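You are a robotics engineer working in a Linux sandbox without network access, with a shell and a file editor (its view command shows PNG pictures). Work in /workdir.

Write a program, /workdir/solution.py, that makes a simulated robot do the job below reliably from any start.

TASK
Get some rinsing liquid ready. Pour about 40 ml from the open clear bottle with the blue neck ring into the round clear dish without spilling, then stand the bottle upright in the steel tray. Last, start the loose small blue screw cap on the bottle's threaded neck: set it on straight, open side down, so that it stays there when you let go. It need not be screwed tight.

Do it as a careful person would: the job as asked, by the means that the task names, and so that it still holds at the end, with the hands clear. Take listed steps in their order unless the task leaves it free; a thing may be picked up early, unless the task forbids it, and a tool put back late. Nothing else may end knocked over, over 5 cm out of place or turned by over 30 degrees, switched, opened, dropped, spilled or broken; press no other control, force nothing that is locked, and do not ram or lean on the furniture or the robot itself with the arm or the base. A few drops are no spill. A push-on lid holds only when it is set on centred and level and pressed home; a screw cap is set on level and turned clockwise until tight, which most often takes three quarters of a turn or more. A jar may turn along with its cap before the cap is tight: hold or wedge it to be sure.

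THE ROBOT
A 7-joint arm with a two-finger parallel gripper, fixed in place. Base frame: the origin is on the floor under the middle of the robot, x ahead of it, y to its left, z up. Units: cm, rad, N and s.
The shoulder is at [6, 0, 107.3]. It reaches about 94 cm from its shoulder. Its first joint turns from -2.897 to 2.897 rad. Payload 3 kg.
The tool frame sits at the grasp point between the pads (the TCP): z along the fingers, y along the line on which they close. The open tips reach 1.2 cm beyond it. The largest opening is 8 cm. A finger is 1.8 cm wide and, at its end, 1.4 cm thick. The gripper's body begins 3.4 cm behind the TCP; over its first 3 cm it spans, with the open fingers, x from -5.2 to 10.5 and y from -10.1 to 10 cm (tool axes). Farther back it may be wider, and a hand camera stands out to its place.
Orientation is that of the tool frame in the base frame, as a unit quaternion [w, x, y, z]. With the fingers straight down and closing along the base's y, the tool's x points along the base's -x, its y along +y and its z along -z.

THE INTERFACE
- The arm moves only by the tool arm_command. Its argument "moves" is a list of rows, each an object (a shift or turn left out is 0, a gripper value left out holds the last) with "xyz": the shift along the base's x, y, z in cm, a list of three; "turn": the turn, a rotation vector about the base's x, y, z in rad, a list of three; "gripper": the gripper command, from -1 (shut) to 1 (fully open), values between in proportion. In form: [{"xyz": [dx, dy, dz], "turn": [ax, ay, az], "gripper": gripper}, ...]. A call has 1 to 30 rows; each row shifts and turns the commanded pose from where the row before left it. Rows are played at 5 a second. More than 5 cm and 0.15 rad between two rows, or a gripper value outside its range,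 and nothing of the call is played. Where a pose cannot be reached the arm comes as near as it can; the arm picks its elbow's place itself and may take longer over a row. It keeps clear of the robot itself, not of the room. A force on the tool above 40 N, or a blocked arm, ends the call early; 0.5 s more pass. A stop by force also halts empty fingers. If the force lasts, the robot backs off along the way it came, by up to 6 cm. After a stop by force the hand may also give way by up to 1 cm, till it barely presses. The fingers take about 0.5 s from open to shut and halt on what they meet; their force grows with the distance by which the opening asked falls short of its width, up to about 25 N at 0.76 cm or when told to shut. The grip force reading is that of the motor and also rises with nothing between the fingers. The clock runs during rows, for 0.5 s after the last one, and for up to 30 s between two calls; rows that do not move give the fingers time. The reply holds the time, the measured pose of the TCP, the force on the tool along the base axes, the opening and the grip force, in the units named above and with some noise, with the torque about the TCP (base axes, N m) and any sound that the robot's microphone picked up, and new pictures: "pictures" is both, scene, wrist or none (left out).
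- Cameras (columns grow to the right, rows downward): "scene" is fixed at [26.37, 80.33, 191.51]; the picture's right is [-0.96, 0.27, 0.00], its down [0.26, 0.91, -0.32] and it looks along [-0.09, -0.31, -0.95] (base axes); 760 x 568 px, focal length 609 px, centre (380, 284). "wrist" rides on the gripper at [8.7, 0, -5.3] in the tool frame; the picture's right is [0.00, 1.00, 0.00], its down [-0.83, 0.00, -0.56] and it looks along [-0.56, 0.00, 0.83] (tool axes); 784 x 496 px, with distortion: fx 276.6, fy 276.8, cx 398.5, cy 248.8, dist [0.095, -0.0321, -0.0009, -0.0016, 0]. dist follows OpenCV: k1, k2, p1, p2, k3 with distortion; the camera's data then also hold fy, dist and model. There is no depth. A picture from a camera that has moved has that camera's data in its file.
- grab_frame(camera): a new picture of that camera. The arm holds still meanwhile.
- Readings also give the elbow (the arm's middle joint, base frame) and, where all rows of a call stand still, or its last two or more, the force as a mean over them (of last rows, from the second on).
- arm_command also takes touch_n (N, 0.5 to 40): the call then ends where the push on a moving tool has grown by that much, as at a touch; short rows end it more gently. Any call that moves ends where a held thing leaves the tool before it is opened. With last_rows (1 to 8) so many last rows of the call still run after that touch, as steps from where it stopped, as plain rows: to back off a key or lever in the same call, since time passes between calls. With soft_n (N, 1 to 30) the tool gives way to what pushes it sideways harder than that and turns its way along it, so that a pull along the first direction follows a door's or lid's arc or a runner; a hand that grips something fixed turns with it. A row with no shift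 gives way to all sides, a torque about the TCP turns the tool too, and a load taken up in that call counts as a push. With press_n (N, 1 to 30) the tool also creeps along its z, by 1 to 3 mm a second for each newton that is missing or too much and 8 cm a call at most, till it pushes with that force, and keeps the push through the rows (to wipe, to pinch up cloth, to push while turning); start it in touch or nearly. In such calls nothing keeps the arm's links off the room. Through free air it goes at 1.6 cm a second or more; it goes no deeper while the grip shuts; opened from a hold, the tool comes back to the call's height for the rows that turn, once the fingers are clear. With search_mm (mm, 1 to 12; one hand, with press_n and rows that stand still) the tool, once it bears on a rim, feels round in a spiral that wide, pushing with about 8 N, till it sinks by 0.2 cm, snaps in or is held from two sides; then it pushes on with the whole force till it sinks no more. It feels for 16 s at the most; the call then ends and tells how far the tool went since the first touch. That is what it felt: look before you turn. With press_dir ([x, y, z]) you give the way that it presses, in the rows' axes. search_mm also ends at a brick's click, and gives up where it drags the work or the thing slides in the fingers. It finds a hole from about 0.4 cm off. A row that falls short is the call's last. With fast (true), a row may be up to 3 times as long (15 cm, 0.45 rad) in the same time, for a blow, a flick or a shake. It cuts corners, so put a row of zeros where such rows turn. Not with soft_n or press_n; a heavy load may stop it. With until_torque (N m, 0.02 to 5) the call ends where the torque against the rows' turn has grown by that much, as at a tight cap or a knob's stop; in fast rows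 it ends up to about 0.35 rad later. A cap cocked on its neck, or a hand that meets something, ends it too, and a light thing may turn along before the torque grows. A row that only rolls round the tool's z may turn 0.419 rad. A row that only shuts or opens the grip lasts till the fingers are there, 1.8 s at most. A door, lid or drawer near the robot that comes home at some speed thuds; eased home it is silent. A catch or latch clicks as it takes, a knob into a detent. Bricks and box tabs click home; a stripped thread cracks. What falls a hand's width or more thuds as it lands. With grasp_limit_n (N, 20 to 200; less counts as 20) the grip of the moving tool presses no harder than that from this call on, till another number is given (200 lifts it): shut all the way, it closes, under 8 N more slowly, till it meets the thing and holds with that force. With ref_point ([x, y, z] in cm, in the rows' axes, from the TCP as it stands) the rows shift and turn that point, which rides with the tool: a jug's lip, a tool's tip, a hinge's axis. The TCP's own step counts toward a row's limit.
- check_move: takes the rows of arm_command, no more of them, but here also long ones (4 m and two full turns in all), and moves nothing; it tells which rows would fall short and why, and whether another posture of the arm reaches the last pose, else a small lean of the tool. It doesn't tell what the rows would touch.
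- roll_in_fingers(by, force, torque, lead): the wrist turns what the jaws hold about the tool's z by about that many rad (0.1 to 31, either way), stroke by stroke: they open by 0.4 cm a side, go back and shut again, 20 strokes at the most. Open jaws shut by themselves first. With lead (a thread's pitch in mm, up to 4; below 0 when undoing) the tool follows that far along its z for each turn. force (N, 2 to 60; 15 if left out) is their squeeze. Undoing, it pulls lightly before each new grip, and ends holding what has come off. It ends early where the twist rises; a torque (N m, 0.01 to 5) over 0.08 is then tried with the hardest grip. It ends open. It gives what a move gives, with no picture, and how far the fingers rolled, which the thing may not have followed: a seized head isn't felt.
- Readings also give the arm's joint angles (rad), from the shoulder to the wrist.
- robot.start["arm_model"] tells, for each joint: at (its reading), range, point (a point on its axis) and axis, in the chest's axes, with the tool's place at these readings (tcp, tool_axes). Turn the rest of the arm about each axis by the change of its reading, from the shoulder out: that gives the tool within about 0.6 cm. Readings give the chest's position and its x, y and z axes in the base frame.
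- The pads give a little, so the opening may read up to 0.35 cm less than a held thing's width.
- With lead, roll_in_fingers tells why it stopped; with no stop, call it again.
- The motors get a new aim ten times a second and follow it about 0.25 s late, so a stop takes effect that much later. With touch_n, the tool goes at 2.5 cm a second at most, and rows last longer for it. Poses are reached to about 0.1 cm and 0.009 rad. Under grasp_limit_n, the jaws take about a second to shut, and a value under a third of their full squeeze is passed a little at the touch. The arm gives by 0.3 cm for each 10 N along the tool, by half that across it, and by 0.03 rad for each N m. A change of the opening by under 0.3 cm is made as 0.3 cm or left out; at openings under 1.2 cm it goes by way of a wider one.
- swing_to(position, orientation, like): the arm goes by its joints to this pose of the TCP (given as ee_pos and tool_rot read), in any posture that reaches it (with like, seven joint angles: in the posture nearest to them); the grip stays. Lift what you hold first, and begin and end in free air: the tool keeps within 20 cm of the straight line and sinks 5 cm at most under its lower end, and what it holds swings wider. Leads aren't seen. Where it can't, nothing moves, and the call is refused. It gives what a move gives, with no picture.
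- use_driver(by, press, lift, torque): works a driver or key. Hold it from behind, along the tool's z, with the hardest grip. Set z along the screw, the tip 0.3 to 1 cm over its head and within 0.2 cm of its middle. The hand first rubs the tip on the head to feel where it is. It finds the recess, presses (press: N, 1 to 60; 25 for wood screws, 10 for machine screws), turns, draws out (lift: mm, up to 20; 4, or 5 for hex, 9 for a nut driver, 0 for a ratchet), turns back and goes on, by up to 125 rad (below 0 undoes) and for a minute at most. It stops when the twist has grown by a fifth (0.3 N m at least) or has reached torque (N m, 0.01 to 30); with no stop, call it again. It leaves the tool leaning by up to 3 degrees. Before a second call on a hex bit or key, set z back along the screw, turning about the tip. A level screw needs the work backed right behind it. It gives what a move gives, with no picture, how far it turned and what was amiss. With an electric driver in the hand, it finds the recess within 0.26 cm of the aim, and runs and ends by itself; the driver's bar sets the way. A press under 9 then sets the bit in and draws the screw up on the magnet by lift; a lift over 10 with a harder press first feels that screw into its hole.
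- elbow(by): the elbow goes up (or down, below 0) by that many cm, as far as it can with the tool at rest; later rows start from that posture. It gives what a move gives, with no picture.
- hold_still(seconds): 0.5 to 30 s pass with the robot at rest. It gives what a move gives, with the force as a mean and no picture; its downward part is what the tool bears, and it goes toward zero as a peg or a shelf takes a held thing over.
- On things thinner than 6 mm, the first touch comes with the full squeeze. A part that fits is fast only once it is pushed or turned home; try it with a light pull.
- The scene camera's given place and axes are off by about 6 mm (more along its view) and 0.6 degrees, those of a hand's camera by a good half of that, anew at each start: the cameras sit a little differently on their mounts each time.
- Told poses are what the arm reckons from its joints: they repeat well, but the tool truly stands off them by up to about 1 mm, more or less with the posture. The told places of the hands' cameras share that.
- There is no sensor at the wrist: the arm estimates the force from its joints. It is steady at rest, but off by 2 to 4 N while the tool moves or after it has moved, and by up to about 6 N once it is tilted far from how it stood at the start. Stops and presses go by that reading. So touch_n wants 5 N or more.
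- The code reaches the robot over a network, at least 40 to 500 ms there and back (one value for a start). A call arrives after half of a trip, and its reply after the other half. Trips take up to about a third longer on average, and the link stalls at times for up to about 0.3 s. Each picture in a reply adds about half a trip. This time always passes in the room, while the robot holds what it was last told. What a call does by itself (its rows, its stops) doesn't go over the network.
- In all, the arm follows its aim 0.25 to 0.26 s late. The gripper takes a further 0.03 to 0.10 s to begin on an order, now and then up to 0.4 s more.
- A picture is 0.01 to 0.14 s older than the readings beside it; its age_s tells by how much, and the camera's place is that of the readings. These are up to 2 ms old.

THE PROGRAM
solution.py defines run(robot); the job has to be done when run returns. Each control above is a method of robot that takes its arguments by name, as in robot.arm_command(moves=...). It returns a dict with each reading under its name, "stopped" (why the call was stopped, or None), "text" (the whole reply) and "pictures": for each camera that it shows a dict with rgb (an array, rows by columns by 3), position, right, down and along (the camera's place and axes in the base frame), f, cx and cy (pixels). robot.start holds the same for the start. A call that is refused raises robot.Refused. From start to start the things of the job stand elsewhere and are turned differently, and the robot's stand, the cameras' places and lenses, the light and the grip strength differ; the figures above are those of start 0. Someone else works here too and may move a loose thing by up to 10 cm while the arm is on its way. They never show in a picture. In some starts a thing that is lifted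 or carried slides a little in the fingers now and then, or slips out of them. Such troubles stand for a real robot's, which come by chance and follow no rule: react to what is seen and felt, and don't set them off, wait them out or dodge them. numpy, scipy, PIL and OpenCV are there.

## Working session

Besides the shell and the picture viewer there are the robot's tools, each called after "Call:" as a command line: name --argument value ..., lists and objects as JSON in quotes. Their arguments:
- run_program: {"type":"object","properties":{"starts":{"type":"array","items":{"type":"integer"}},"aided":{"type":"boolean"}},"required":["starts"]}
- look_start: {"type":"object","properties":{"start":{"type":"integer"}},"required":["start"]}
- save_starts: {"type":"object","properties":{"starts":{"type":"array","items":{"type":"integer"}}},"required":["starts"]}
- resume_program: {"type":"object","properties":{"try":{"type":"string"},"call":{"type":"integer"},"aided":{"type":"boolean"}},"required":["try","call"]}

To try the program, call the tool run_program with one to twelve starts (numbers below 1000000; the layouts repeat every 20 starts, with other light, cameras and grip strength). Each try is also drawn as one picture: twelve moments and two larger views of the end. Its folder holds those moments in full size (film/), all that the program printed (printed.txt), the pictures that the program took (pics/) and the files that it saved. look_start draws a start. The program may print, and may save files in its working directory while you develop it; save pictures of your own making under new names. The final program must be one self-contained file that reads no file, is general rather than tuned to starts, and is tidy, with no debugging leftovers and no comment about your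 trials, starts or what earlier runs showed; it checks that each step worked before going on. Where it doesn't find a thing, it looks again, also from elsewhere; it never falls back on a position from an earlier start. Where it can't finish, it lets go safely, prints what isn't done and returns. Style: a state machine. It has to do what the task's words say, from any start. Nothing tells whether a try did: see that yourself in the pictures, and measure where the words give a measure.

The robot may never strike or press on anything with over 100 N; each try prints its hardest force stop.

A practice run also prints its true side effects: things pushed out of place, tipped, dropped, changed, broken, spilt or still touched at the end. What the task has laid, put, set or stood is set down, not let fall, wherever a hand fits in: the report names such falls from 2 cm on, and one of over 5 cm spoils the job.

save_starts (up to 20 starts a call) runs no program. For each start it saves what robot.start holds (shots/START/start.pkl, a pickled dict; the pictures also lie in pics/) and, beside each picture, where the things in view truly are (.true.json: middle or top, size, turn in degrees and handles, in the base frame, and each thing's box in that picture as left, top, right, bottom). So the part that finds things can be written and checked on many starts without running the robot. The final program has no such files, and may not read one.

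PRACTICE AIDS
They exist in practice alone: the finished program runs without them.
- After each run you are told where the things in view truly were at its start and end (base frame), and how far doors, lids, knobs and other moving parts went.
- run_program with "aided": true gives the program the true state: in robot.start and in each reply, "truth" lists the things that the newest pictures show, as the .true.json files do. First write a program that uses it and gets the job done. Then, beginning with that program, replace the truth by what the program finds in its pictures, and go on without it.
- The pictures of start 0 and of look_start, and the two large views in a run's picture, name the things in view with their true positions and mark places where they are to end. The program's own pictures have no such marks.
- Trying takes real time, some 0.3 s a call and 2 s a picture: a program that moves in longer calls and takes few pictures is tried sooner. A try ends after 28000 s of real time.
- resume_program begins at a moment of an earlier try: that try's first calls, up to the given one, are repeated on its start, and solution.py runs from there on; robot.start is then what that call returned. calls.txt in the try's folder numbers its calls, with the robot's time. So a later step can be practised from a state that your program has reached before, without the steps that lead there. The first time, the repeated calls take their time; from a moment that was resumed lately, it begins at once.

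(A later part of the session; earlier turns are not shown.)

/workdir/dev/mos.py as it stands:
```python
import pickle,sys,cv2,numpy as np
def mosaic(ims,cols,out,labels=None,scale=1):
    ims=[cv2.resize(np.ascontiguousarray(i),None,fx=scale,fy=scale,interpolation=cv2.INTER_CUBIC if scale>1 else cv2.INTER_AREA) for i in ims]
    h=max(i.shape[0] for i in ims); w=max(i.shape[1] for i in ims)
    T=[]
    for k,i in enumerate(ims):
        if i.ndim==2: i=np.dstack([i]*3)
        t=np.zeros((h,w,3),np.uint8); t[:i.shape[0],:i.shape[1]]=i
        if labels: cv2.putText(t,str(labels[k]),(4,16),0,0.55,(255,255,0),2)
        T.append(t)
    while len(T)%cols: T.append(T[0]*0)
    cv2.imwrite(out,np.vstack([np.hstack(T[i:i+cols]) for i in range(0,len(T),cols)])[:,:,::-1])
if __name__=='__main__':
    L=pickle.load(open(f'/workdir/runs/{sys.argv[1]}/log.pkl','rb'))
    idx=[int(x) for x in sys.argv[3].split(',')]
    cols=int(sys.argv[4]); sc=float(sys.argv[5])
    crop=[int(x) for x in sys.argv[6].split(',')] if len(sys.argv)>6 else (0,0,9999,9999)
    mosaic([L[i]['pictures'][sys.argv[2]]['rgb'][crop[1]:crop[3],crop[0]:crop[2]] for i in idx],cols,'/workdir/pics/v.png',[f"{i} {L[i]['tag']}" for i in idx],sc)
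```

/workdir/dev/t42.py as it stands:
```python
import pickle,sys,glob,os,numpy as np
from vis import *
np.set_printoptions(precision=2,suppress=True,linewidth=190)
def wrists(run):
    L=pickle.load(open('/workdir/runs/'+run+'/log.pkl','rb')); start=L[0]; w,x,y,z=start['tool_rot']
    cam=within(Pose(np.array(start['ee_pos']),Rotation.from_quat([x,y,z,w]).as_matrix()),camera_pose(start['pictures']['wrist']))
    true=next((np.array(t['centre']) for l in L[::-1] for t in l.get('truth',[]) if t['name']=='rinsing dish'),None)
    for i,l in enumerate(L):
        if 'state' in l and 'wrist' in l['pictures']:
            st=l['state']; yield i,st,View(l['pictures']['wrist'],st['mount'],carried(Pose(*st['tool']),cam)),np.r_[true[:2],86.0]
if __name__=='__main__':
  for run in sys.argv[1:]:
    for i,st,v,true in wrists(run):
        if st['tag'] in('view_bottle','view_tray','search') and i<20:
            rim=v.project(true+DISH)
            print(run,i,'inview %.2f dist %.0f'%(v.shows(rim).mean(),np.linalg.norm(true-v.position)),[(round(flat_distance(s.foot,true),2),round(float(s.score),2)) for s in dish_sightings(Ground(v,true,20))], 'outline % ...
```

View /workdir/pics/v.png

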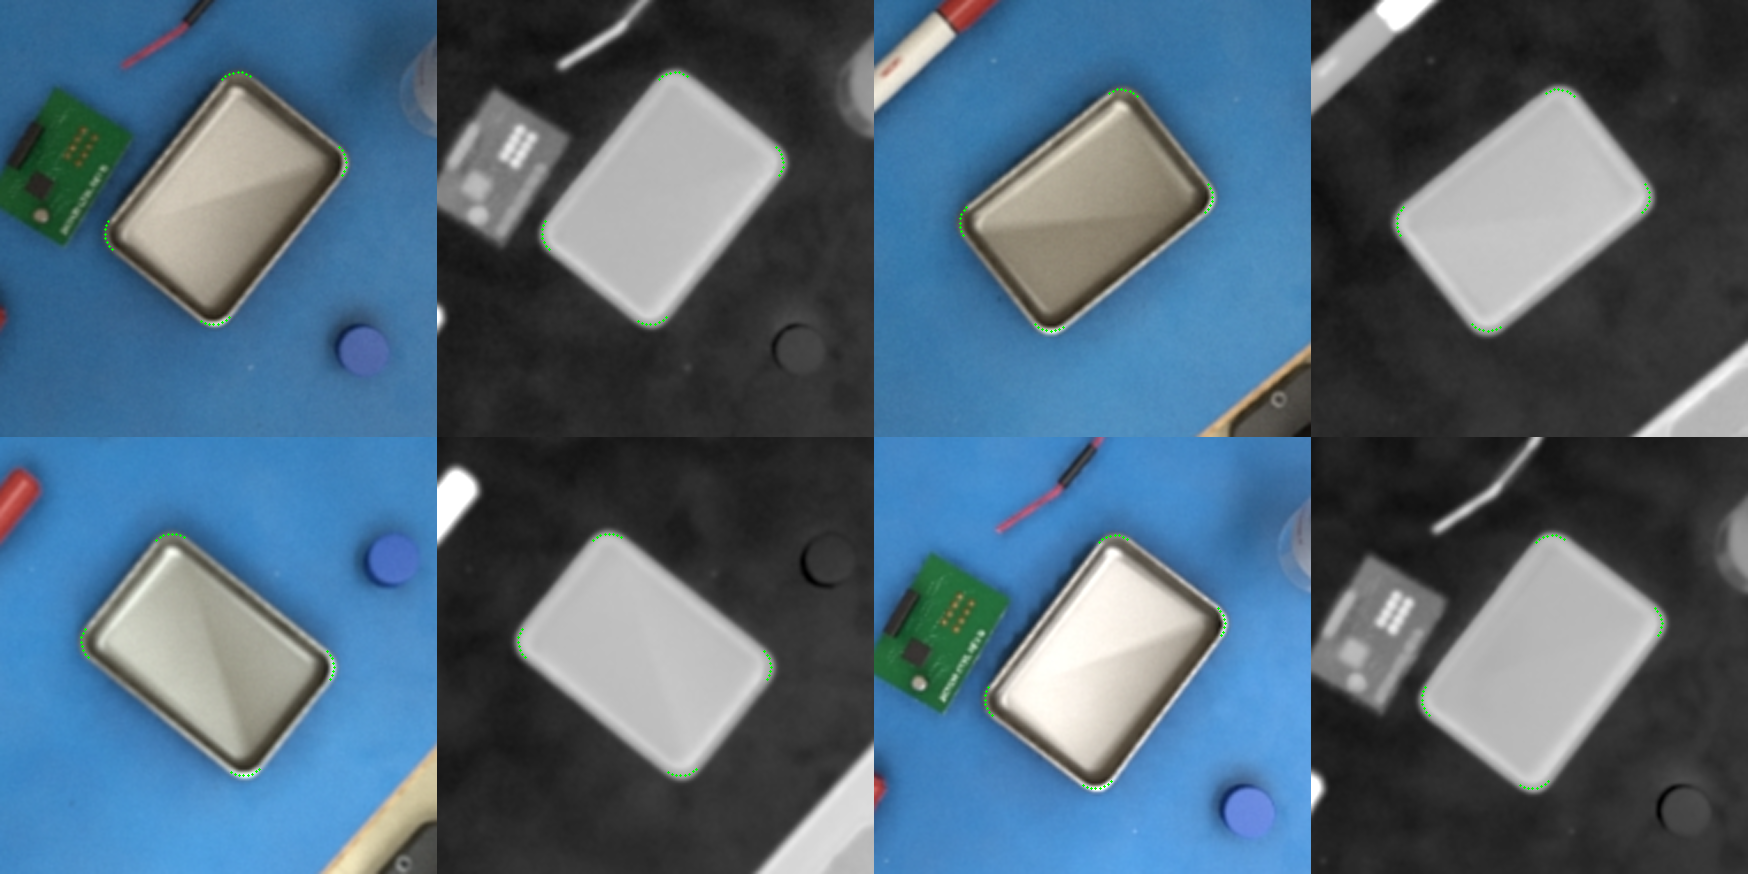

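```bash
cd /workdir/dev; ls; wc -l p*.py; cat build.sh; cat p1_head.py; cat p2_vision.py
```

```text
base.py
build.sh
caps.pkl
devtail.py
doses.pkl
doses.py
e1.py
e2.py
e3.py
e4.py
e5.py
held.pkl
kin.py
m13.npy
mos.py
o1.txt
o2.txt
off.py
p1_head.py
p2_vision.py
p3_measure.py
p4_arm.py
p4_v2.py
p5_job.py
p5_old.py
p5_v2.py
p5_v3.py
peeks.pkl
rd.py
replay.py
sol_020.py
t1.py
t10.py
t11.py
t12.py
t13.py
t14.py
t15.py
t16.py
t17.py
t18.py
t19.py
t2.py
t20.py
t21.py
t22.py
t23.py
t24.py
t25.py
t26.py
t27.py
t28.py
t29.py
t3.py
t30.py
t31.py
t32.py
t33.py
t34.pkl
t34.py
t35.py
t36.pkl
t36.py
t37.py
t38.py
t39.py
t4.py
t40.py
t41.py
t42.py
t43.py
t44.py
t45.py
t46.py
t5.py
t6.py
t7.py
t8.py
t9.py
vis.py
vis0.py
    68 p1_head.py
   235 p2_vision.py
    75 p3_measure.py
   237 p4_arm.py
   219 p4_v2.py
   699 p5_job.py
   514 p5_old.py
   647 p5_v2.py
   689 p5_v3.py
  3383 total
#!/bin/bash
cd /workdir/dev
cat p1_head.py p2_vision.py p3_measure.py p4_arm.py > vis.py
if [ "$1" = final ]; then cat vis.py p5_job.py | grep -v '#DEV$' > ../solution.py
else cat vis.py p5_job.py devtail.py $1 > ../solution.py; fi
python3 -c "import sys; sys.path.insert(0,'..'); import solution"; rm -rf ../__pycache__
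"""Pour 40 ml from the bottle into the dish, stand the bottle in the tray, start its cap.

Units are cm, rad, N and s; places are in the robot's base frame unless said otherwise.
"""
from collections import Counter, namedtuple

import cv2
import numpy as np
from scipy import ndimage
from scipy.optimize import least_squares
from scipy.spatial.transform import Rotation

UP = np.array([0.0, 0.0, 1.0])
BENCH_Z = 86.0

# Shapes of the things; heights count from each thing's foot.
BOTTLE_RADIUS, BOTTLE_HEIGHT = 2.75, 14.8
RING_HEIGHT, RING_RADIUS, RING_ROUNDING = 13.13, 1.395, 0.095
LIQUID_RADIUS = 2.6
CAP_RADIUS, CAP_HEIGHT = 1.475, 1.53
DISH_RADIUS, DISH_FOOT_RADIUS, DISH_HEIGHT = 4.95, 4.5, 4.0
TRAY_HALF, TRAY_HEIGHT, TRAY_FLOOR = np.array([6.5, 4.5]), 2.2, 0.37

Pose = namedtuple("Pose", "position axes")


def unit(v):
    return v / np.linalg.norm(v, axis=-1, keepdims=True)


def turn(vector):
    return Rotation.from_rotvec(vector).as_matrix()


def turn_between(start, end):
    return Rotation.from_matrix(end @ start.T).as_rotvec()


def shifted(pose, shift):
    return Pose(pose.position + shift, pose.axes)


def carried(frame, pose):
    """A pose that is given within frame, in the base frame."""
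    return Pose(frame.position + frame.axes @ pose.position, frame.axes @ pose.axes)


def within(frame, pose):
    return Pose((pose.position - frame.position) @ frame.axes, frame.axes.T @ pose.axes)


def heading(angle):
    angle = np.asarray(angle, float)
    return np.stack([np.cos(angle), np.sin(angle), np.zeros_like(angle)], -1)


def bearing(v):
    return float(np.arctan2(v[1], v[0]))


def flat_distance(a, b):
    return float(np.hypot(a[0] - b[0], a[1] - b[1]))


def ramp(x, zero, one):
    return np.clip((x - zero) / (one - zero), 0.0, 1.0)


# ---------------------------------------------------------------- pictures

def camera_pose(picture):
    u, _, vt = np.linalg.svd(np.c_[picture["right"], picture["down"], picture["along"]])
    return Pose(np.array(picture["position"], float), u @ vt)


class View:
    """One picture with its camera model and its colours relative to the bench mat."""

    def __init__(self, picture, mount=None, pose=None):
        self.told_position, self.told_axes = pose or camera_pose(picture)
        self.focal = np.array([picture["f"], picture.get("fy", picture["f"])], float)
        self.centre = np.array([picture["cx"], picture["cy"]], float)
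        self.dist = np.array(picture.get("dist", np.zeros(5)), float)
        self.remount(np.zeros(6) if mount is None else mount)

        rgb = cv2.GaussianBlur(np.asarray(picture["rgb"], np.float32), (0, 0), 0.7)
        log = np.log(rgb + 15)
        blue = (log[..., 2] - log[..., 0] > 0.45) & (log[..., 1] - log[..., 0] > 0.2)
        mat = np.median(rgb[blue] if blue.any() else rgb.reshape(-1, 3), axis=0)
        log = log - np.log(mat + 15)
        self.light = log.mean(axis=2)
        self.grey = log[..., 0] - log[..., 2]
        self.violet = 0.33 * self.grey - (log[..., 1] - log[..., 2])
        # Linear in the colours and blind to both mat and grey, so blur does not shift its edges.
        self.dye = rgb @ unit(np.cross(np.ones(3), mat) + 1e-6).astype(np.float32) / mat[2]

    def remount(self, mount):
        """Corrects the told camera place by a shift and a turn along its own axes."""
        self.position = self.told_position + self.told_axes @ mount[:3]
        self.axes = self.told_axes @ turn(mount[3:])
        return self

    def project(self, points):
        q = (np.asarray(points) - self.position) @ self.axes
        depth = np.maximum(q[..., 2], 1e-3)
        x, y = q[..., 0] / depth, q[..., 1] / depth
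        k1, k2, p1, p2, k3 = self.dist
        r2 = np.minimum(x * x + y * y, 3.0)
        k = 1 + r2 * (k1 + r2 * (k2 + r2 * k3))
        bounded_x, bounded_y = np.clip(x, -2, 2), np.clip(y, -2, 2)
        xy = bounded_x * bounded_y
        u = x * k + 2 * p1 * xy + p2 * (r2 + 2 * bounded_x ** 2)
        v = y * k + 2 * p2 * xy + p1 * (r2 + 2 * bounded_y ** 2)
        return np.stack([u, v], -1) * self.focal + self.centre

    def shows(self, pixels, border=2):
        rows, columns = self.grey.shape
        return ((pixels >= border) & (pixels <= np.array([columns, rows]) - 1 - border)).all(-1)

    def pixels_per_cm(self, point):
        return self.focal[0] / max((point - self.position) @ self.axes[:, 2], 1.0)


def sample(image, pixels):
    return ndimage.map_coordinates(image, [pixels[..., 1], pixels[..., 0]], order=1, mode="nearest")


class Ground:
    """A square of the bench, onto whose level planes a picture is laid out."""

    STEP = 0.3

    def __init__(self, view, centre, reach):
        self.view = view
        steps = np.arange(-reach, reach + self.STEP, self.STEP)
        self.x, self.y = np.meshgrid(centre[0] + steps, centre[1] + steps)
        self.z = centre[2]
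        self.within = np.hypot(self.x - centre[0], self.y - centre[1]) <= reach

    def lay(self, height, *images):
        points = np.stack([self.x, self.y, np.full_like(self.x, self.z + height)], -1)
        pixels = np.clip(self.view.project(points), -9, 9999).astype(np.float32)
        return [cv2.remap(image.astype(np.float32), pixels, None, cv2.INTER_LINEAR) for image in images]

    def mean(self, layer, reach, region):
        steps = np.arange(-int(reach / self.STEP) - 1, int(reach / self.STEP) + 2) * self.STEP
        kernel = region(*np.meshgrid(steps, steps)).astype(np.float32)
        return cv2.filter2D(layer, -1, kernel / kernel.sum(), borderType=cv2.BORDER_CONSTANT)

    def ring_mean(self, layer, inner, outer):
        return self.mean(layer, outer, lambda x, y: (np.hypot(x, y) >= inner) & (np.hypot(x, y) <= outer))

    def peaks(self, score, least, count=4):
        score = np.where(self.within, score, 0.0)
        for _ in range(count):
            at = np.unravel_index(score.argmax(), score.shape)
            if score[at] < least:
                return
            yield np.array([self.x[at], self.y[at], self.z]), float(score[at]), at
            score[np.hypot(self.x - self.x[at], self.y - self.y[at]) < 4] = 0


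def mat_likeness(view):
    return ramp(np.abs(view.grey), 0.3, 0.18) * ramp(np.abs(view.violet), 0.09, 0.05)


def circle(radius, height, count=72):
    return radius * heading(np.linspace(0, 2 * np.pi, count, endpoint=False)) + height * UP


def rounded_box(half, rounding, height):
    around = heading((np.arange(32) + 0.5) * np.pi / 16)
    return np.sign(around) * np.r_[half - rounding, 0] + rounding * around + height * UP


RING = np.vstack([circle(RING_RADIUS + RING_ROUNDING * np.cos(a), RING_HEIGHT + RING_ROUNDING * np.sin(a))
                  for a in np.linspace(-np.pi / 2, np.pi / 2, 9)])
CAP = np.vstack([circle(CAP_RADIUS, 0), circle(CAP_RADIUS, CAP_HEIGHT)])
DISH = np.vstack([circle(DISH_FOOT_RADIUS, 0), circle(DISH_RADIUS, DISH_HEIGHT)])
TRAY = np.vstack([rounded_box(TRAY_HALF - 0.5, 1.0, 0), rounded_box(TRAY_HALF, 1.3, TRAY_HEIGHT)])

Edges = namedtuple("Edges", "points pixels normals share")
Sighting = namedtuple("Sighting", "foot yaw score")


def trace(view, image, shape, foot, axes, width, least, count=72):
    """Looks for a convex shape's outline, where image falls off outward, within width pixels."""
    corners = view.project(foot + shape @ axes.T)
    hull = cv2.convexHull(corners.astype(np.float32), returnPoints=False)[:, 0]
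    hull = np.r_[hull, hull[0]]
    run = np.r_[0, np.cumsum(np.linalg.norm(np.diff(corners[hull], axis=0), axis=1))]
    along = np.linspace(0, run[-1], count, endpoint=False)
    points = np.stack([np.interp(along, run, shape[hull, k]) for k in range(3)], -1)
    pixels = view.project(foot + points @ axes.T)
    tangents = np.roll(pixels, -1, 0) - np.roll(pixels, 1, 0) + 1e-9
    normals = unit(np.c_[tangents[:, 1], -tangents[:, 0]])
    normals *= np.sign(((pixels - pixels.mean(0)) * normals).sum())
    offsets = np.arange(-width - 2, width + 2.01, 0.125)
    profile = sample(image, pixels[:, None] + offsets[:, None] * normals[:, None])
    fall = -8 * ndimage.gaussian_filter1d(profile, 5, axis=1, order=1)[:, 16:-16]
    offsets = offsets[16:-16]
    best = (fall * (1 - 0.4 * (offsets / width) ** 2)).argmax(1)
    rows = np.arange(count)
    for _ in range(8):
        ahead, behind = np.minimum(best + 1, len(offsets) - 1), np.maximum(best - 1, 0)
        best = np.where(fall[rows, ahead] > fall[rows, best], ahead,
                        np.where(fall[rows, behind] > fall[rows, best], behind, best))
    found = pixels + offsets[best, None] * normals
    good = (fall[rows, best] > least) & (best > 0) & (best < len(offsets) - 1) & view.shows(found)
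    return Edges(points[good], found[good], normals[good], good.mean())


def misfit(view, edges, foot, axes):
    return ((view.project(foot + edges.points @ axes.T) - edges.pixels) * edges.normals).sum(1)


def fit_outline(view, image, shape, foot, least, yaw=None, search=0.8):
    """Shifts an upright shape on the bench (and turns it, if it has a yaw) onto its outline."""
    def pose(x):
        return np.r_[x[:2], foot[2]], turn(UP * (0.0 if yaw is None else yaw + x[2] / 6))

    x = np.r_[foot[:2], 0.0]
    scale = view.pixels_per_cm(foot + shape.mean(0))
    for width in (search, search / 2, search / 4):
        edges = trace(view, image, shape, *pose(x), max(2.5, width * scale), least)
        if edges.share < 0.25:
            return Sighting(foot, yaw, 0.0)
        x = least_squares(lambda x: np.r_[misfit(view, edges, *pose(x)), 0.01 * x[2]], x,
                          loss="soft_l1", f_scale=0.5).x
    close = np.abs(misfit(view, edges, *pose(x))) < max(1.2, 0.15 * scale)
    return Sighting(pose(x)[0], None if yaw is None else yaw + x[2] / 6, edges.share * close.mean())


def fit_dish(view, foot):
    """The dish near foot; its faint, doubled edges call for several first guesses."""
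    fits = (fit_outline(view, np.minimum(view.grey, 0.6), DISH, foot + aside, 0.02, search=1.0)
            for aside in np.vstack([np.zeros(3), circle(1.6, 0, 6)]))
    return max(fits, key=lambda fit: fit.score)


def bottle_sightings(ground):
    view = ground.view
    violet, = ground.lay(RING_HEIGHT, np.clip(view.violet, -0.02, 0.12))
    beside = np.maximum(ground.ring_mean(violet, 0, 0.7), ground.ring_mean(violet, 1.9, 2.4))
    score = ramp(ground.ring_mean(violet, 1.1, 1.5) - beside, 0.0, 0.07)
    for height in (2.0, 5.0, 8.0):
        clear, = ground.lay(height, ramp(view.grey, 0.15, 0.3))
        score *= ground.ring_mean(clear, 0, 2.2)
    for foot, value, _ in ground.peaks(score, 0.15):
        fit = fit_outline(view, view.dye, RING, foot, 0.008, search=0.5)
        yield fit._replace(score=np.sqrt(value) * fit.score)


def cap_sightings(ground):
    view = ground.view
    violet, mat = ground.lay(CAP_HEIGHT / 2, ramp(view.violet, 0.06, 0.12), mat_likeness(view))
    score = (ground.ring_mean(violet, 0, 1.2) * (1 - ground.ring_mean(violet, 2.4, 3.2)) ** 3
             * ramp(ground.ring_mean(mat, 2.2, 3.2), -0.2, 0.5))
    for foot, value, _ in ground.peaks(score, 0.4):
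        fit = fit_outline(view, view.violet, CAP, foot, 0.008)
        yield fit._replace(score=value * fit.score)


def dish_sightings(ground):
    view = ground.view
    glassy = ramp(view.grey, 0.15, 0.28) * ramp(view.grey, 0.95, 0.75) * ramp(np.abs(view.violet), 0.1, 0.06)
    glassy, mat = ground.lay(DISH_HEIGHT / 2, glassy, mat_likeness(view))
    score = (ground.ring_mean(glassy, 0, 4.2) * (1 - ground.ring_mean(glassy, 5.4, 7.0))
             * ramp(ground.ring_mean(mat, 5.6, 7.0), 0.0, 0.5))
    for foot, value, _ in ground.peaks(score, 0.35):
        fit = fit_dish(view, foot)
        yield fit._replace(score=np.sqrt(value) * fit.score)


def tray_sightings(ground):
    view = ground.view
    steel = (ramp(view.grey, 0.55, 0.7) * ramp(view.grey, 1.5, 1.3)
             * ramp(np.abs(view.violet + 0.06), 0.14, 0.09))
    bright, steel, mat = ground.lay(TRAY_HEIGHT / 2, ramp(view.light, -0.6, -0.2), steel, mat_likeness(view))
    yaws = np.arange(12) * np.pi / 12
    scores = []
    for yaw in yaws:
        def beyond(x, y):
            return np.maximum(np.abs(x * np.cos(yaw) + y * np.sin(yaw)) - TRAY_HALF[0],
                              np.abs(y * np.cos(yaw) - x * np.sin(yaw)) - TRAY_HALF[1])
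        scores.append(ground.mean(steel, 8, lambda x, y: beyond(x, y) < -0.3) ** 2
                      * ground.mean(mat, 10, lambda x, y: np.abs(beyond(x, y) - 1.1) < 0.6))
    score = np.max(scores, 0) * ramp(ground.ring_mean(bright, 0, 3.5), 0.1, 0.6)
    for foot, value, at in ground.peaks(score, 0.25):
        yaw = yaws[np.argmax([s[at] for s in scores])]
        fit = fit_outline(view, np.minimum(view.grey, 1.0), TRAY, foot, 0.06, yaw, search=1.5)
        yield fit._replace(score=np.sqrt(value) * fit.score)


FINDERS = {"bottle": bottle_sightings, "cap": cap_sightings, "dish": dish_sightings, "tray": tray_sightings}


def find(name, view, centre, reach):
    """The best sighting of a thing within reach of centre, or None."""
    best = max(FINDERS[name](Ground(view, centre, reach + 8)), key=lambda s: s.score, default=None)
    return best if best is not None and best.score > 0.4 else None
```

```bash
cd /workdir/dev; cat p3_measure.py; cat t46.py
```

```text
# ---------------------------------------------------------------- close measurements

def fit_body(view, shape, foot, axes, search=0.4, least=0.008):
    """Places a blue shape of known attitude in space by its outline; None if it is not there."""
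    start = np.array(foot, float)
    scale = view.pixels_per_cm(foot + axes @ shape.mean(0))
    for width in (search, search / 2, search / 4, 0.0):
        edges = trace(view, view.dye, shape, foot, axes, max(2.0, width * scale), least, count=120)
        if shape is RING:  # its far side is dulled by the neck in front of it
            toward = unit(((view.position - foot) @ axes)[:2])
            near = edges.points[:, :2] @ toward > -0.5 * RING_RADIUS
            edges = Edges(*(part[near] for part in edges[:3]), near.sum() / 80)
        if edges.share < 0.4:
            return None
        foot = least_squares(lambda x: np.r_[misfit(view, edges, x, axes), 0.05 * (x - start)], foot,
                             loss="cauchy", f_scale=0.4 if width < search else 1.5).x
    close = np.abs(misfit(view, edges, foot, axes)) < 0.9
    return foot if edges.share * close.mean() > 0.45 else None


class Mount:
    """Learns how the wrist camera sits by watching the neck ring from several poses."""

    PRIOR = np.array([0.3, 0.3, 0.45, 0.007, 0.007, 0.007])
    POSE_ERROR, EDGE_ERROR = 0.035, 0.25

    def __init__(self):
        self.correction = np.zeros(6)
        self.sights = []
        self.places = 0

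    def new_place(self):
        self.places += 1

    def add(self, view, ring):
        """Takes in one measured ring centre; returns the best place for the ring so far."""
        self.sights.append((self.places, view.told_position, view.told_axes,
                            (ring - view.position) @ view.axes, view.focal[0]))
        places = sorted({sight[0] for sight in self.sights})
        size = 6 + 3 * len(places)
        rows, values = [np.eye(6, size) / self.PRIOR[:, None]], [np.zeros(6)]
        for place, position, axes, seen, focal in self.sights:
            distance, ray = np.linalg.norm(seen), unit(seen)
            across = self.EDGE_ERROR * distance / focal
            along = across * distance / RING_RADIUS
            weight = (np.outer(ray, ray) / np.hypot(along, self.POSE_ERROR)
                      + (np.eye(3) - np.outer(ray, ray)) / np.hypot(across, self.POSE_ERROR))
            row = np.zeros((3, size))
            row[:, :3], row[:, 3:6] = np.eye(3), np.cross(np.eye(3), seen).T
            column = 6 + 3 * places.index(place)
            row[:, column:column + 3] = -axes.T
            rows.append(weight @ row)
            values.append(weight @ (-seen - position @ axes))
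        solution = np.linalg.lstsq(np.vstack(rows), np.concatenate(values), rcond=None)[0]
        self.correction = solution[:6]
        return solution[-3:]


def liquid_level(view, foot, axis, low=2.0, high=9.6):
    """The height of the liquid on the bottle's axis, by its dark far edge, and how clear that is."""
    heights = np.arange(low, high, 0.02)
    away = bearing(foot + axis * RING_HEIGHT / 2 - view.position)
    angles = np.radians(np.linspace(-80, 80, 65))
    pixels = view.project(foot + heights[:, None, None] * axis + LIQUID_RADIUS * heading(away + angles))
    tangents = np.gradient(pixels, axis=1)
    outward = unit(np.stack([-tangents[..., 1], tangents[..., 0]], -1))
    rise = sample(view.light, pixels + 1.2 * outward) - sample(view.light, pixels - 1.2 * outward)
    evidence = np.tanh(rise / 0.04)
    rows, columns = np.indices(evidence.shape)
    slants = np.linspace(-1, 1, 21) * 0.5 / 0.02
    scores = np.array([ndimage.map_coordinates(evidence, [rows + slant * np.sin(angles), columns], order=1).mean(1)
                       for slant in slants]).max(0)
    return float(heights[scores.argmax()]), float(scores.max())


from t42 import *
from mos import mosaic
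T=[]
for run in ('020_start13','027_start26','027_start31','027_start33'):
    L=pickle.load(open('/workdir/runs/'+run+'/log.pkl','rb'))
    for i,st,v,_ in wrists(run):
        if st['tag']=='view_tray':
            k=st['things']['tray']; print(run,i,k,[(s.foot,round(s.yaw,2),round(s.score,2)) for s in tray_sightings(Ground(v,k[0],20))])
            img=np.minimum(v.grey,1.0); s=fit_outline(v,img,TRAY,k[0],0.06,k[1],search=1.5); print('   direct',s)
            c=v.project(k[0]).astype(int); R=95; x0,y0=max(c[0]-R,0),max(c[1]-R,0)
            for im in (np.asarray(L[i]['pictures']['wrist']['rgb']),np.dstack([np.clip(v.grey*150+30,0,255).astype(np.uint8)]*3)):
                t=cv2.resize(im[y0:y0+2*R,x0:x0+2*R],None,fx=2.3,fy=2.3,interpolation=cv2.INTER_CUBIC)
                for q in v.project(s.foot+TRAY[32:]@turn(UP*s.yaw).T): cv2.circle(t,tuple(int(k) for k in (q-[x0,y0]+0.5)*2.3),1,(0,255,0),-1)
                T.append(t)
            break
mosaic(T,4,'/workdir/pics/v.png')
```

```bash
cd /workdir/dev; cat p4_arm.py; cat devtail.py
```

```text
# ---------------------------------------------------------------- the arm

# The robot's own camera mast, and postures that lead from behind it over the shoulder to the front.
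MAST = np.array([-16.3, 17.5, 0.0])
OVER_THE_TOP = np.array([[1.5, -0.9, 0.5, 0.6, 0.0, 2.6, 0.5],
                         [1.0, -0.6, -0.6, 0.9, 0.0, 2.2, 0.0],
                         [0.8, -0.2, 0.0, 1.8, 0.0, 1.5, 0.0]])
WRIST_RADIUS, WRIST_FORK = 6.0, 7.5


class Trouble(Exception):
    """A step did not work out as planned; lost names the things that have to be searched for."""

    def __init__(self, message, lost=()):
        super().__init__(message)
        self.lost = lost


def facing(azimuth, pitch=0.0):
    """Tool axes with the fingers toward azimuth, pitched down, the camera on top or in front."""
    ahead = heading(azimuth)
    x = np.sin(pitch) * ahead + np.cos(pitch) * UP
    z = np.cos(pitch) * ahead - np.sin(pitch) * UP
    return np.c_[x, np.cross(z, x), z]


def gripper_value(opening):
    return float(np.clip(opening / 4 - 1, -1, 1))


def between(start, end, share):
    return Pose(start.position + share * (end.position - start.position),
                turn(share * turn_between(start.axes, end.axes)) @ start.axes)


def filled_box(*spans):
    grids = np.meshgrid(*(np.linspace(low, high, int((high - low) / 1.3) + 2) for low, high in spans))
    return np.stack(grids, -1).reshape(-1, 3)


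def hand_points(opening):
    """Points that fill the hand, its camera and the wrist, in tool axes."""
    half = opening / 2
    parts = [filled_box((-3.1, 3.1), (-10.2, 10.2), (-13.5, -6.0)),
             filled_box((-2.3, 2.3), (-10.2, 10.2), (-6.0, -3.4)),
             filled_box((-5.2, -3.0), (-2.0, 2.0), (-10.5, -5.0)),
             filled_box((3.0, 10.8), (-1.6, 1.6), (-11.0, -3.4)),
             filled_box((-3.5, 3.5), (-9.0, -3.0), (-16.5, -10.5))]
    parts += [circle(4.6, z, 16) for z in np.arange(-30.0, -9.0, 2.0)]
    for side in (np.array([1, 1, 1]), np.array([1, -1, 1])):
        parts += [side * filled_box((-0.9, 0.9), (half, half + 1.5), (-1.0, 1.2)),
                  side * filled_box((-0.9, 0.9), (half + 0.8, half + 2.8), (-3.4, -1.8))]
    return np.vstack(parts)


def clearance(points, name, thing):
    """The least distance from points to a thing that stands on the bench."""
    offset = points - thing.foot
    if name == "tray":
        beyond = np.abs((offset @ turn(UP * thing.yaw))[:, :2]) - TRAY_HALF
        aside, height = np.linalg.norm(np.maximum(beyond, 0), axis=1) + np.minimum(beyond.max(1), 0), TRAY_HEIGHT
    else:
        radius, height = {"bottle": (BOTTLE_RADIUS, BOTTLE_HEIGHT), "cap": (CAP_RADIUS, CAP_HEIGHT),
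                          "dish": (DISH_RADIUS, DISH_HEIGHT)}[name]
        aside = np.hypot(offset[:, 0], offset[:, 1]) - radius
    above = offset[:, 2] - height
    return float((np.hypot(np.maximum(aside, 0), np.maximum(above, 0))
                  + np.minimum(np.maximum(aside, above), 0)).min())


class Kinematics:
    """The arm's model, to judge poses before going to them."""

    def __init__(self, start):
        model, chest = start["arm_model"], np.array(start["chest position"])
        self.rest, self.range = np.array(model["at"]), np.array(model["range"])
        self.points, self.tcp = chest + model["point"], chest + model["tcp"]
        self.tool = np.array(model["tool_axes"]).T
        self.joint_axes = unit(np.array(model["axis"]))
        self.shoulder = self.points[0]

    def forward(self, joints):
        steps = turn(self.joint_axes * (joints - self.rest)[:, None])
        rotation, shift, points, axes = np.eye(3), np.zeros(3), [], []
        for point, axis, step in zip(self.points, self.joint_axes, steps):
            points.append(rotation @ point + shift)
            axes.append(rotation @ axis)
            shift = shift + rotation @ (point - step @ point)
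            rotation = rotation @ step
        return Pose(rotation @ self.tcp + shift, rotation @ self.tool), np.array(points), np.array(axes)

    def solve(self, pose, joints):
        """Joint angles near the given ones that reach pose, or None."""
        for _ in range(30):
            now, points, axes = self.forward(joints)
            error = np.r_[(pose.position - now.position) / 30, turn_between(now.axes, pose.axes)]
            if np.linalg.norm(error) < 2e-3:
                return joints
            jacobian = np.vstack([np.cross(axes, now.position - points).T / 30, axes.T])
            step = jacobian.T @ np.linalg.solve(jacobian @ jacobian.T + 1e-3 * np.eye(6), error)
            joints = np.clip(joints + step * min(1.0, 0.3 / np.abs(step).max()), *self.range.T)
        return None

    def wrist_balls(self, joints):
        """The middles of two balls that wrap the wrist joint and the forearm's fork beside it."""
        _, points, axes = self.forward(joints)
        return points[5] + np.outer([0.0, WRIST_FORK], axes[5])

    def margin(self, joints):
        """How far a posture is from joint limits, a stretched elbow, the bench and the mast, in rad."""
        elbow, wrist = self.forward(joints)[1][3:5]
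        beside_mast = min(flat_distance(point, MAST) for point in np.linspace(elbow, wrist, 5))
        over_bench = self.wrist_balls(joints)[:, 2].min() - WRIST_RADIUS - BENCH_Z
        return min((joints - self.range[:, 0]).min(), (self.range[:, 1] - joints).min(),
                   joints[3] - 0.5, (over_bench - 0.5) / 8.0, (beside_mast - 9.0) / 12.0)

    def behind_mast(self, joints):
        elbow, wrist = self.forward(joints)[1][3:5]
        return wrist[1] > MAST[1] and np.interp(MAST[1], [elbow[1], wrist[1]], [elbow[0], wrist[0]]) < MAST[0] + 8.0

    def posture_for(self, pose):
        """An elbow-up posture with the plain wrist that reaches pose, or None."""
        outward = bearing(pose.position - self.shoulder)
        azimuth = bearing(np.cross(UP, pose.axes[:, 1]))
        pitch = np.arctan2(-pose.axes[2, 2], pose.axes[2, 0])
        aside = (azimuth - outward + np.pi) % (2 * np.pi) - np.pi
        level = max(0.0, 1 - pitch / (np.pi / 2))
        side = 1.0 if aside > 0.8 * (1 - level) else -1.0
        roll = level * side * 0.6 + (1 - level) * (side * np.pi - aside)
        return self.solve(pose, np.array([outward - 0.25 * side * level, 0.45, 0.0, 1.9,
                                          1.55 * side * level, 1.0, roll]))

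    def postures_along(self, poses):
        """The postures on the way through poses, or None if one is out of reach."""
        postures = [self.posture_for(poses[0])]
        for pose in poses[1:]:
            if postures[-1] is not None:
                postures.append(self.solve(pose, postures[-1]))
        return None if postures[-1] is None else postures


class Arm:
    """Smooth moves on top of the robot's rows, and its newest readings."""

    def __init__(self, robot):
        self.robot = robot
        self.reply = robot.start
        self.aim = self.pose

    @property
    def pose(self):
        w, x, y, z = self.reply["tool_rot"]
        return Pose(np.array(self.reply["ee_pos"], float), Rotation.from_quat([x, y, z, w]).as_matrix())

    @property
    def joints(self):
        return np.array(self.reply["joint angles"], float)

    @property
    def opening(self):
        return self.reply["gripper_width"]

    def _at_aim(self):
        return (np.linalg.norm(self.pose.position - self.aim.position) < 0.7
                and np.linalg.norm(turn_between(self.pose.axes, self.aim.axes)) < 0.04)

    def _take(self, reply):
        """Keeps a reply; tells whether the tool is where it was sent, after a moment if it lags."""
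        self.reply = reply
        if not reply["stopped"] and not self._at_aim():
            self.reply = self.robot.hold_still(seconds=1.0)
        arrived = not reply["stopped"] and self._at_aim()
        if not arrived:
            self.aim = self.pose
        return arrived

    @staticmethod
    def rows(start, poses):
        return [{"xyz": (b.position - a.position).tolist(), "turn": turn_between(a.axes, b.axes).tolist()}
                for a, b in zip([start] + poses, poses)]

    def play(self, poses, opening=None, **options):
        """Goes through poses, one a row; False if the tool stopped short."""
        for first in range(0, len(poses), 30):
            part = poses[first:first + 30]
            rows = self.rows(self.aim, part)
            if opening is not None:
                rows[0]["gripper"] = gripper_value(opening)
            self.aim = part[-1]
            if not self._take(self.robot.arm_command(moves=rows, pictures="none", **options)):
                return False
        return True

    def eased(self, waypoints, speed, spin):
        """Rows along waypoints that start and end gently; speed in cm/s and spin in rad/s at most."""
        poses = [self.aim] + list(waypoints)
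        times = np.r_[0, np.cumsum([max(np.linalg.norm(b.position - a.position) / speed,
                                        np.linalg.norm(turn_between(a.axes, b.axes)) / spin, 1e-6)
                                    for a, b in zip(poses, poses[1:])])]
        rows = 5 * times[-1]
        calls = int(np.ceil(rows / 26))
        count = int(np.ceil(rows / calls)) + (3 if rows > 1 else 0) if calls == 1 else 30
        pace = np.minimum(np.minimum(np.arange(1, count + 1), np.arange(count, 0, -1)), 4)
        progress = np.cumsum(np.tile(pace, calls)) / (pace.sum() * calls) * times[-1]
        legs = np.clip(np.searchsorted(times, progress) - 1, 0, len(poses) - 2)
        return [between(poses[k], poses[k + 1], (t - times[k]) / (times[k + 1] - times[k]))
                for k, t in zip(legs, progress)]

    def go(self, *waypoints, speed=18.0, spin=0.65, **options):
        if not self.play(self.eased(waypoints, speed, spin), **options):
            raise Trouble("the arm stopped short: %s" % (self.reply["stopped"] or "out of reach"))

    def swing(self, pose, joints):
        x, y, z, w = Rotation.from_matrix(pose.axes).as_quat()
        reply = self.robot.swing_to(position=pose.position.tolist(), orientation=[w, x, y, z],
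                                    like=joints.tolist())
        self.aim = pose
        if not self._take(reply):
            raise Trouble("the swing stopped short")

    def grip(self, *openings, **options):
        rows = [row for opening in openings for row in ({"gripper": gripper_value(opening)}, {}, {})]
        self._take(self.robot.arm_command(moves=rows, pictures="none", **options))

    def let_go(self, opening):
        """Opens in small steps first, so that the pads come off the thing gently."""
        self.grip(self.opening + 0.25, self.opening + 0.6, opening)

    def wait(self, seconds):
        self._take(self.robot.hold_still(seconds=seconds))

    def picture(self, camera):
        reply = self.robot.grab_frame(camera=camera)
        self.reply = {**self.reply, **reply}
        return reply["pictures"][camera]



import pickle as _pickle
class _Logged:
    def __init__(s,robot):
        s._r=robot; s.start=robot.start; s.Refused=robot.Refused; s.log=[dict(robot.start,tag='start')]; s.tag=''; s.was={}
    def __getattr__(s,name):
        f=getattr(s._r,name)
        def call(**kw):
            rep=f(**kw)
            s.log.append(dict(rep,tag=name+':'+s.tag,kw=kw))
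            j=s.__dict__.get('job')
            if j is not None and name=='grab_frame':
                s.log[-1]['state']=dict(tag=s.tag,mount=j.mount.correction.copy(),held=None if j.held is None else tuple(j.held),tool=tuple(j.arm.pose),carrying=j.carrying,things={k:tuple(v) for k,v in j.things.items()},opening=j.arm.opening,level=j.level)
            for k,n in _NM.items():
                t=_truth(rep,n)
                if t is None or 'centre' not in t or (j is not None and j.carrying==k): 
                    if j is not None and j.carrying==k: s.was.pop(k,None)
                    continue
                c=np.array(t['centre'])
                if k in s.was and np.linalg.norm(c-s.was[k][0])>0.25: print('   ** MOVED',k,s.was[k],'->',c,'call',len(s.log)-1,'tilt',t.get('tilt'))
                s.was[k]=(c,len(s.log)-1)
            snd=[l for l in rep['text'].split('\n') if 'sound' in l or 'heard' in l]
            if snd: print('   ~~',snd)
            if ('out of reach' in rep['text'] or 'leant' in rep['text']) and name!='check_move': print('   !!',len(s.log)-1,[l for l in rep['text'].split('\n') if 'reach' in l or 'leant' in l])
            if rep['stopped'] and 'as much as was asked' not in rep['stopped']: print('   !! call',len(s.log)-1,rep['stopped'])
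            return rep
        return call
def _truth(rep,name):
    for t in rep.get('truth',[]):
        if t['name']==name: return t
_run=run
def run(robot):
    np.set_printoptions(precision=3,suppress=True,linewidth=170)
    r=_Logged(robot)
    import io,contextlib
    buf=io.StringIO()
    try:
        with contextlib.redirect_stdout(buf): _run(r)
    finally:
        _pickle.dump(r.log,open('log.pkl','wb')); open('full.txt','w').write(buf.getvalue())
        for l in buf.getvalue().split('\n'):
            if any(k in l for k in ('trouble','**','!!','~~','slid','DOSE','STANDING','try','NOT','cap on','not found','give_up','been moved')): print(l.strip()[:150])
_NM={'bottle':'alcohol bottle','cap':'lid','dish':'rinsing dish','tray':'steel parts tray'}
def dev_compare(job,name,s):
    t=_truth(job.arm.reply,_NM[name])
    e='' if t is None else (s.foot-np.r_[np.array(t.get('centre',t.get('top')))[:2],t['foot_top_z'][0] if 'foot_top_z' in t else 86])
    print('    see',name,s.foot,'score %.2f'%s.score,'err',e, job.mount.correction if name=='bottle' else '')
```

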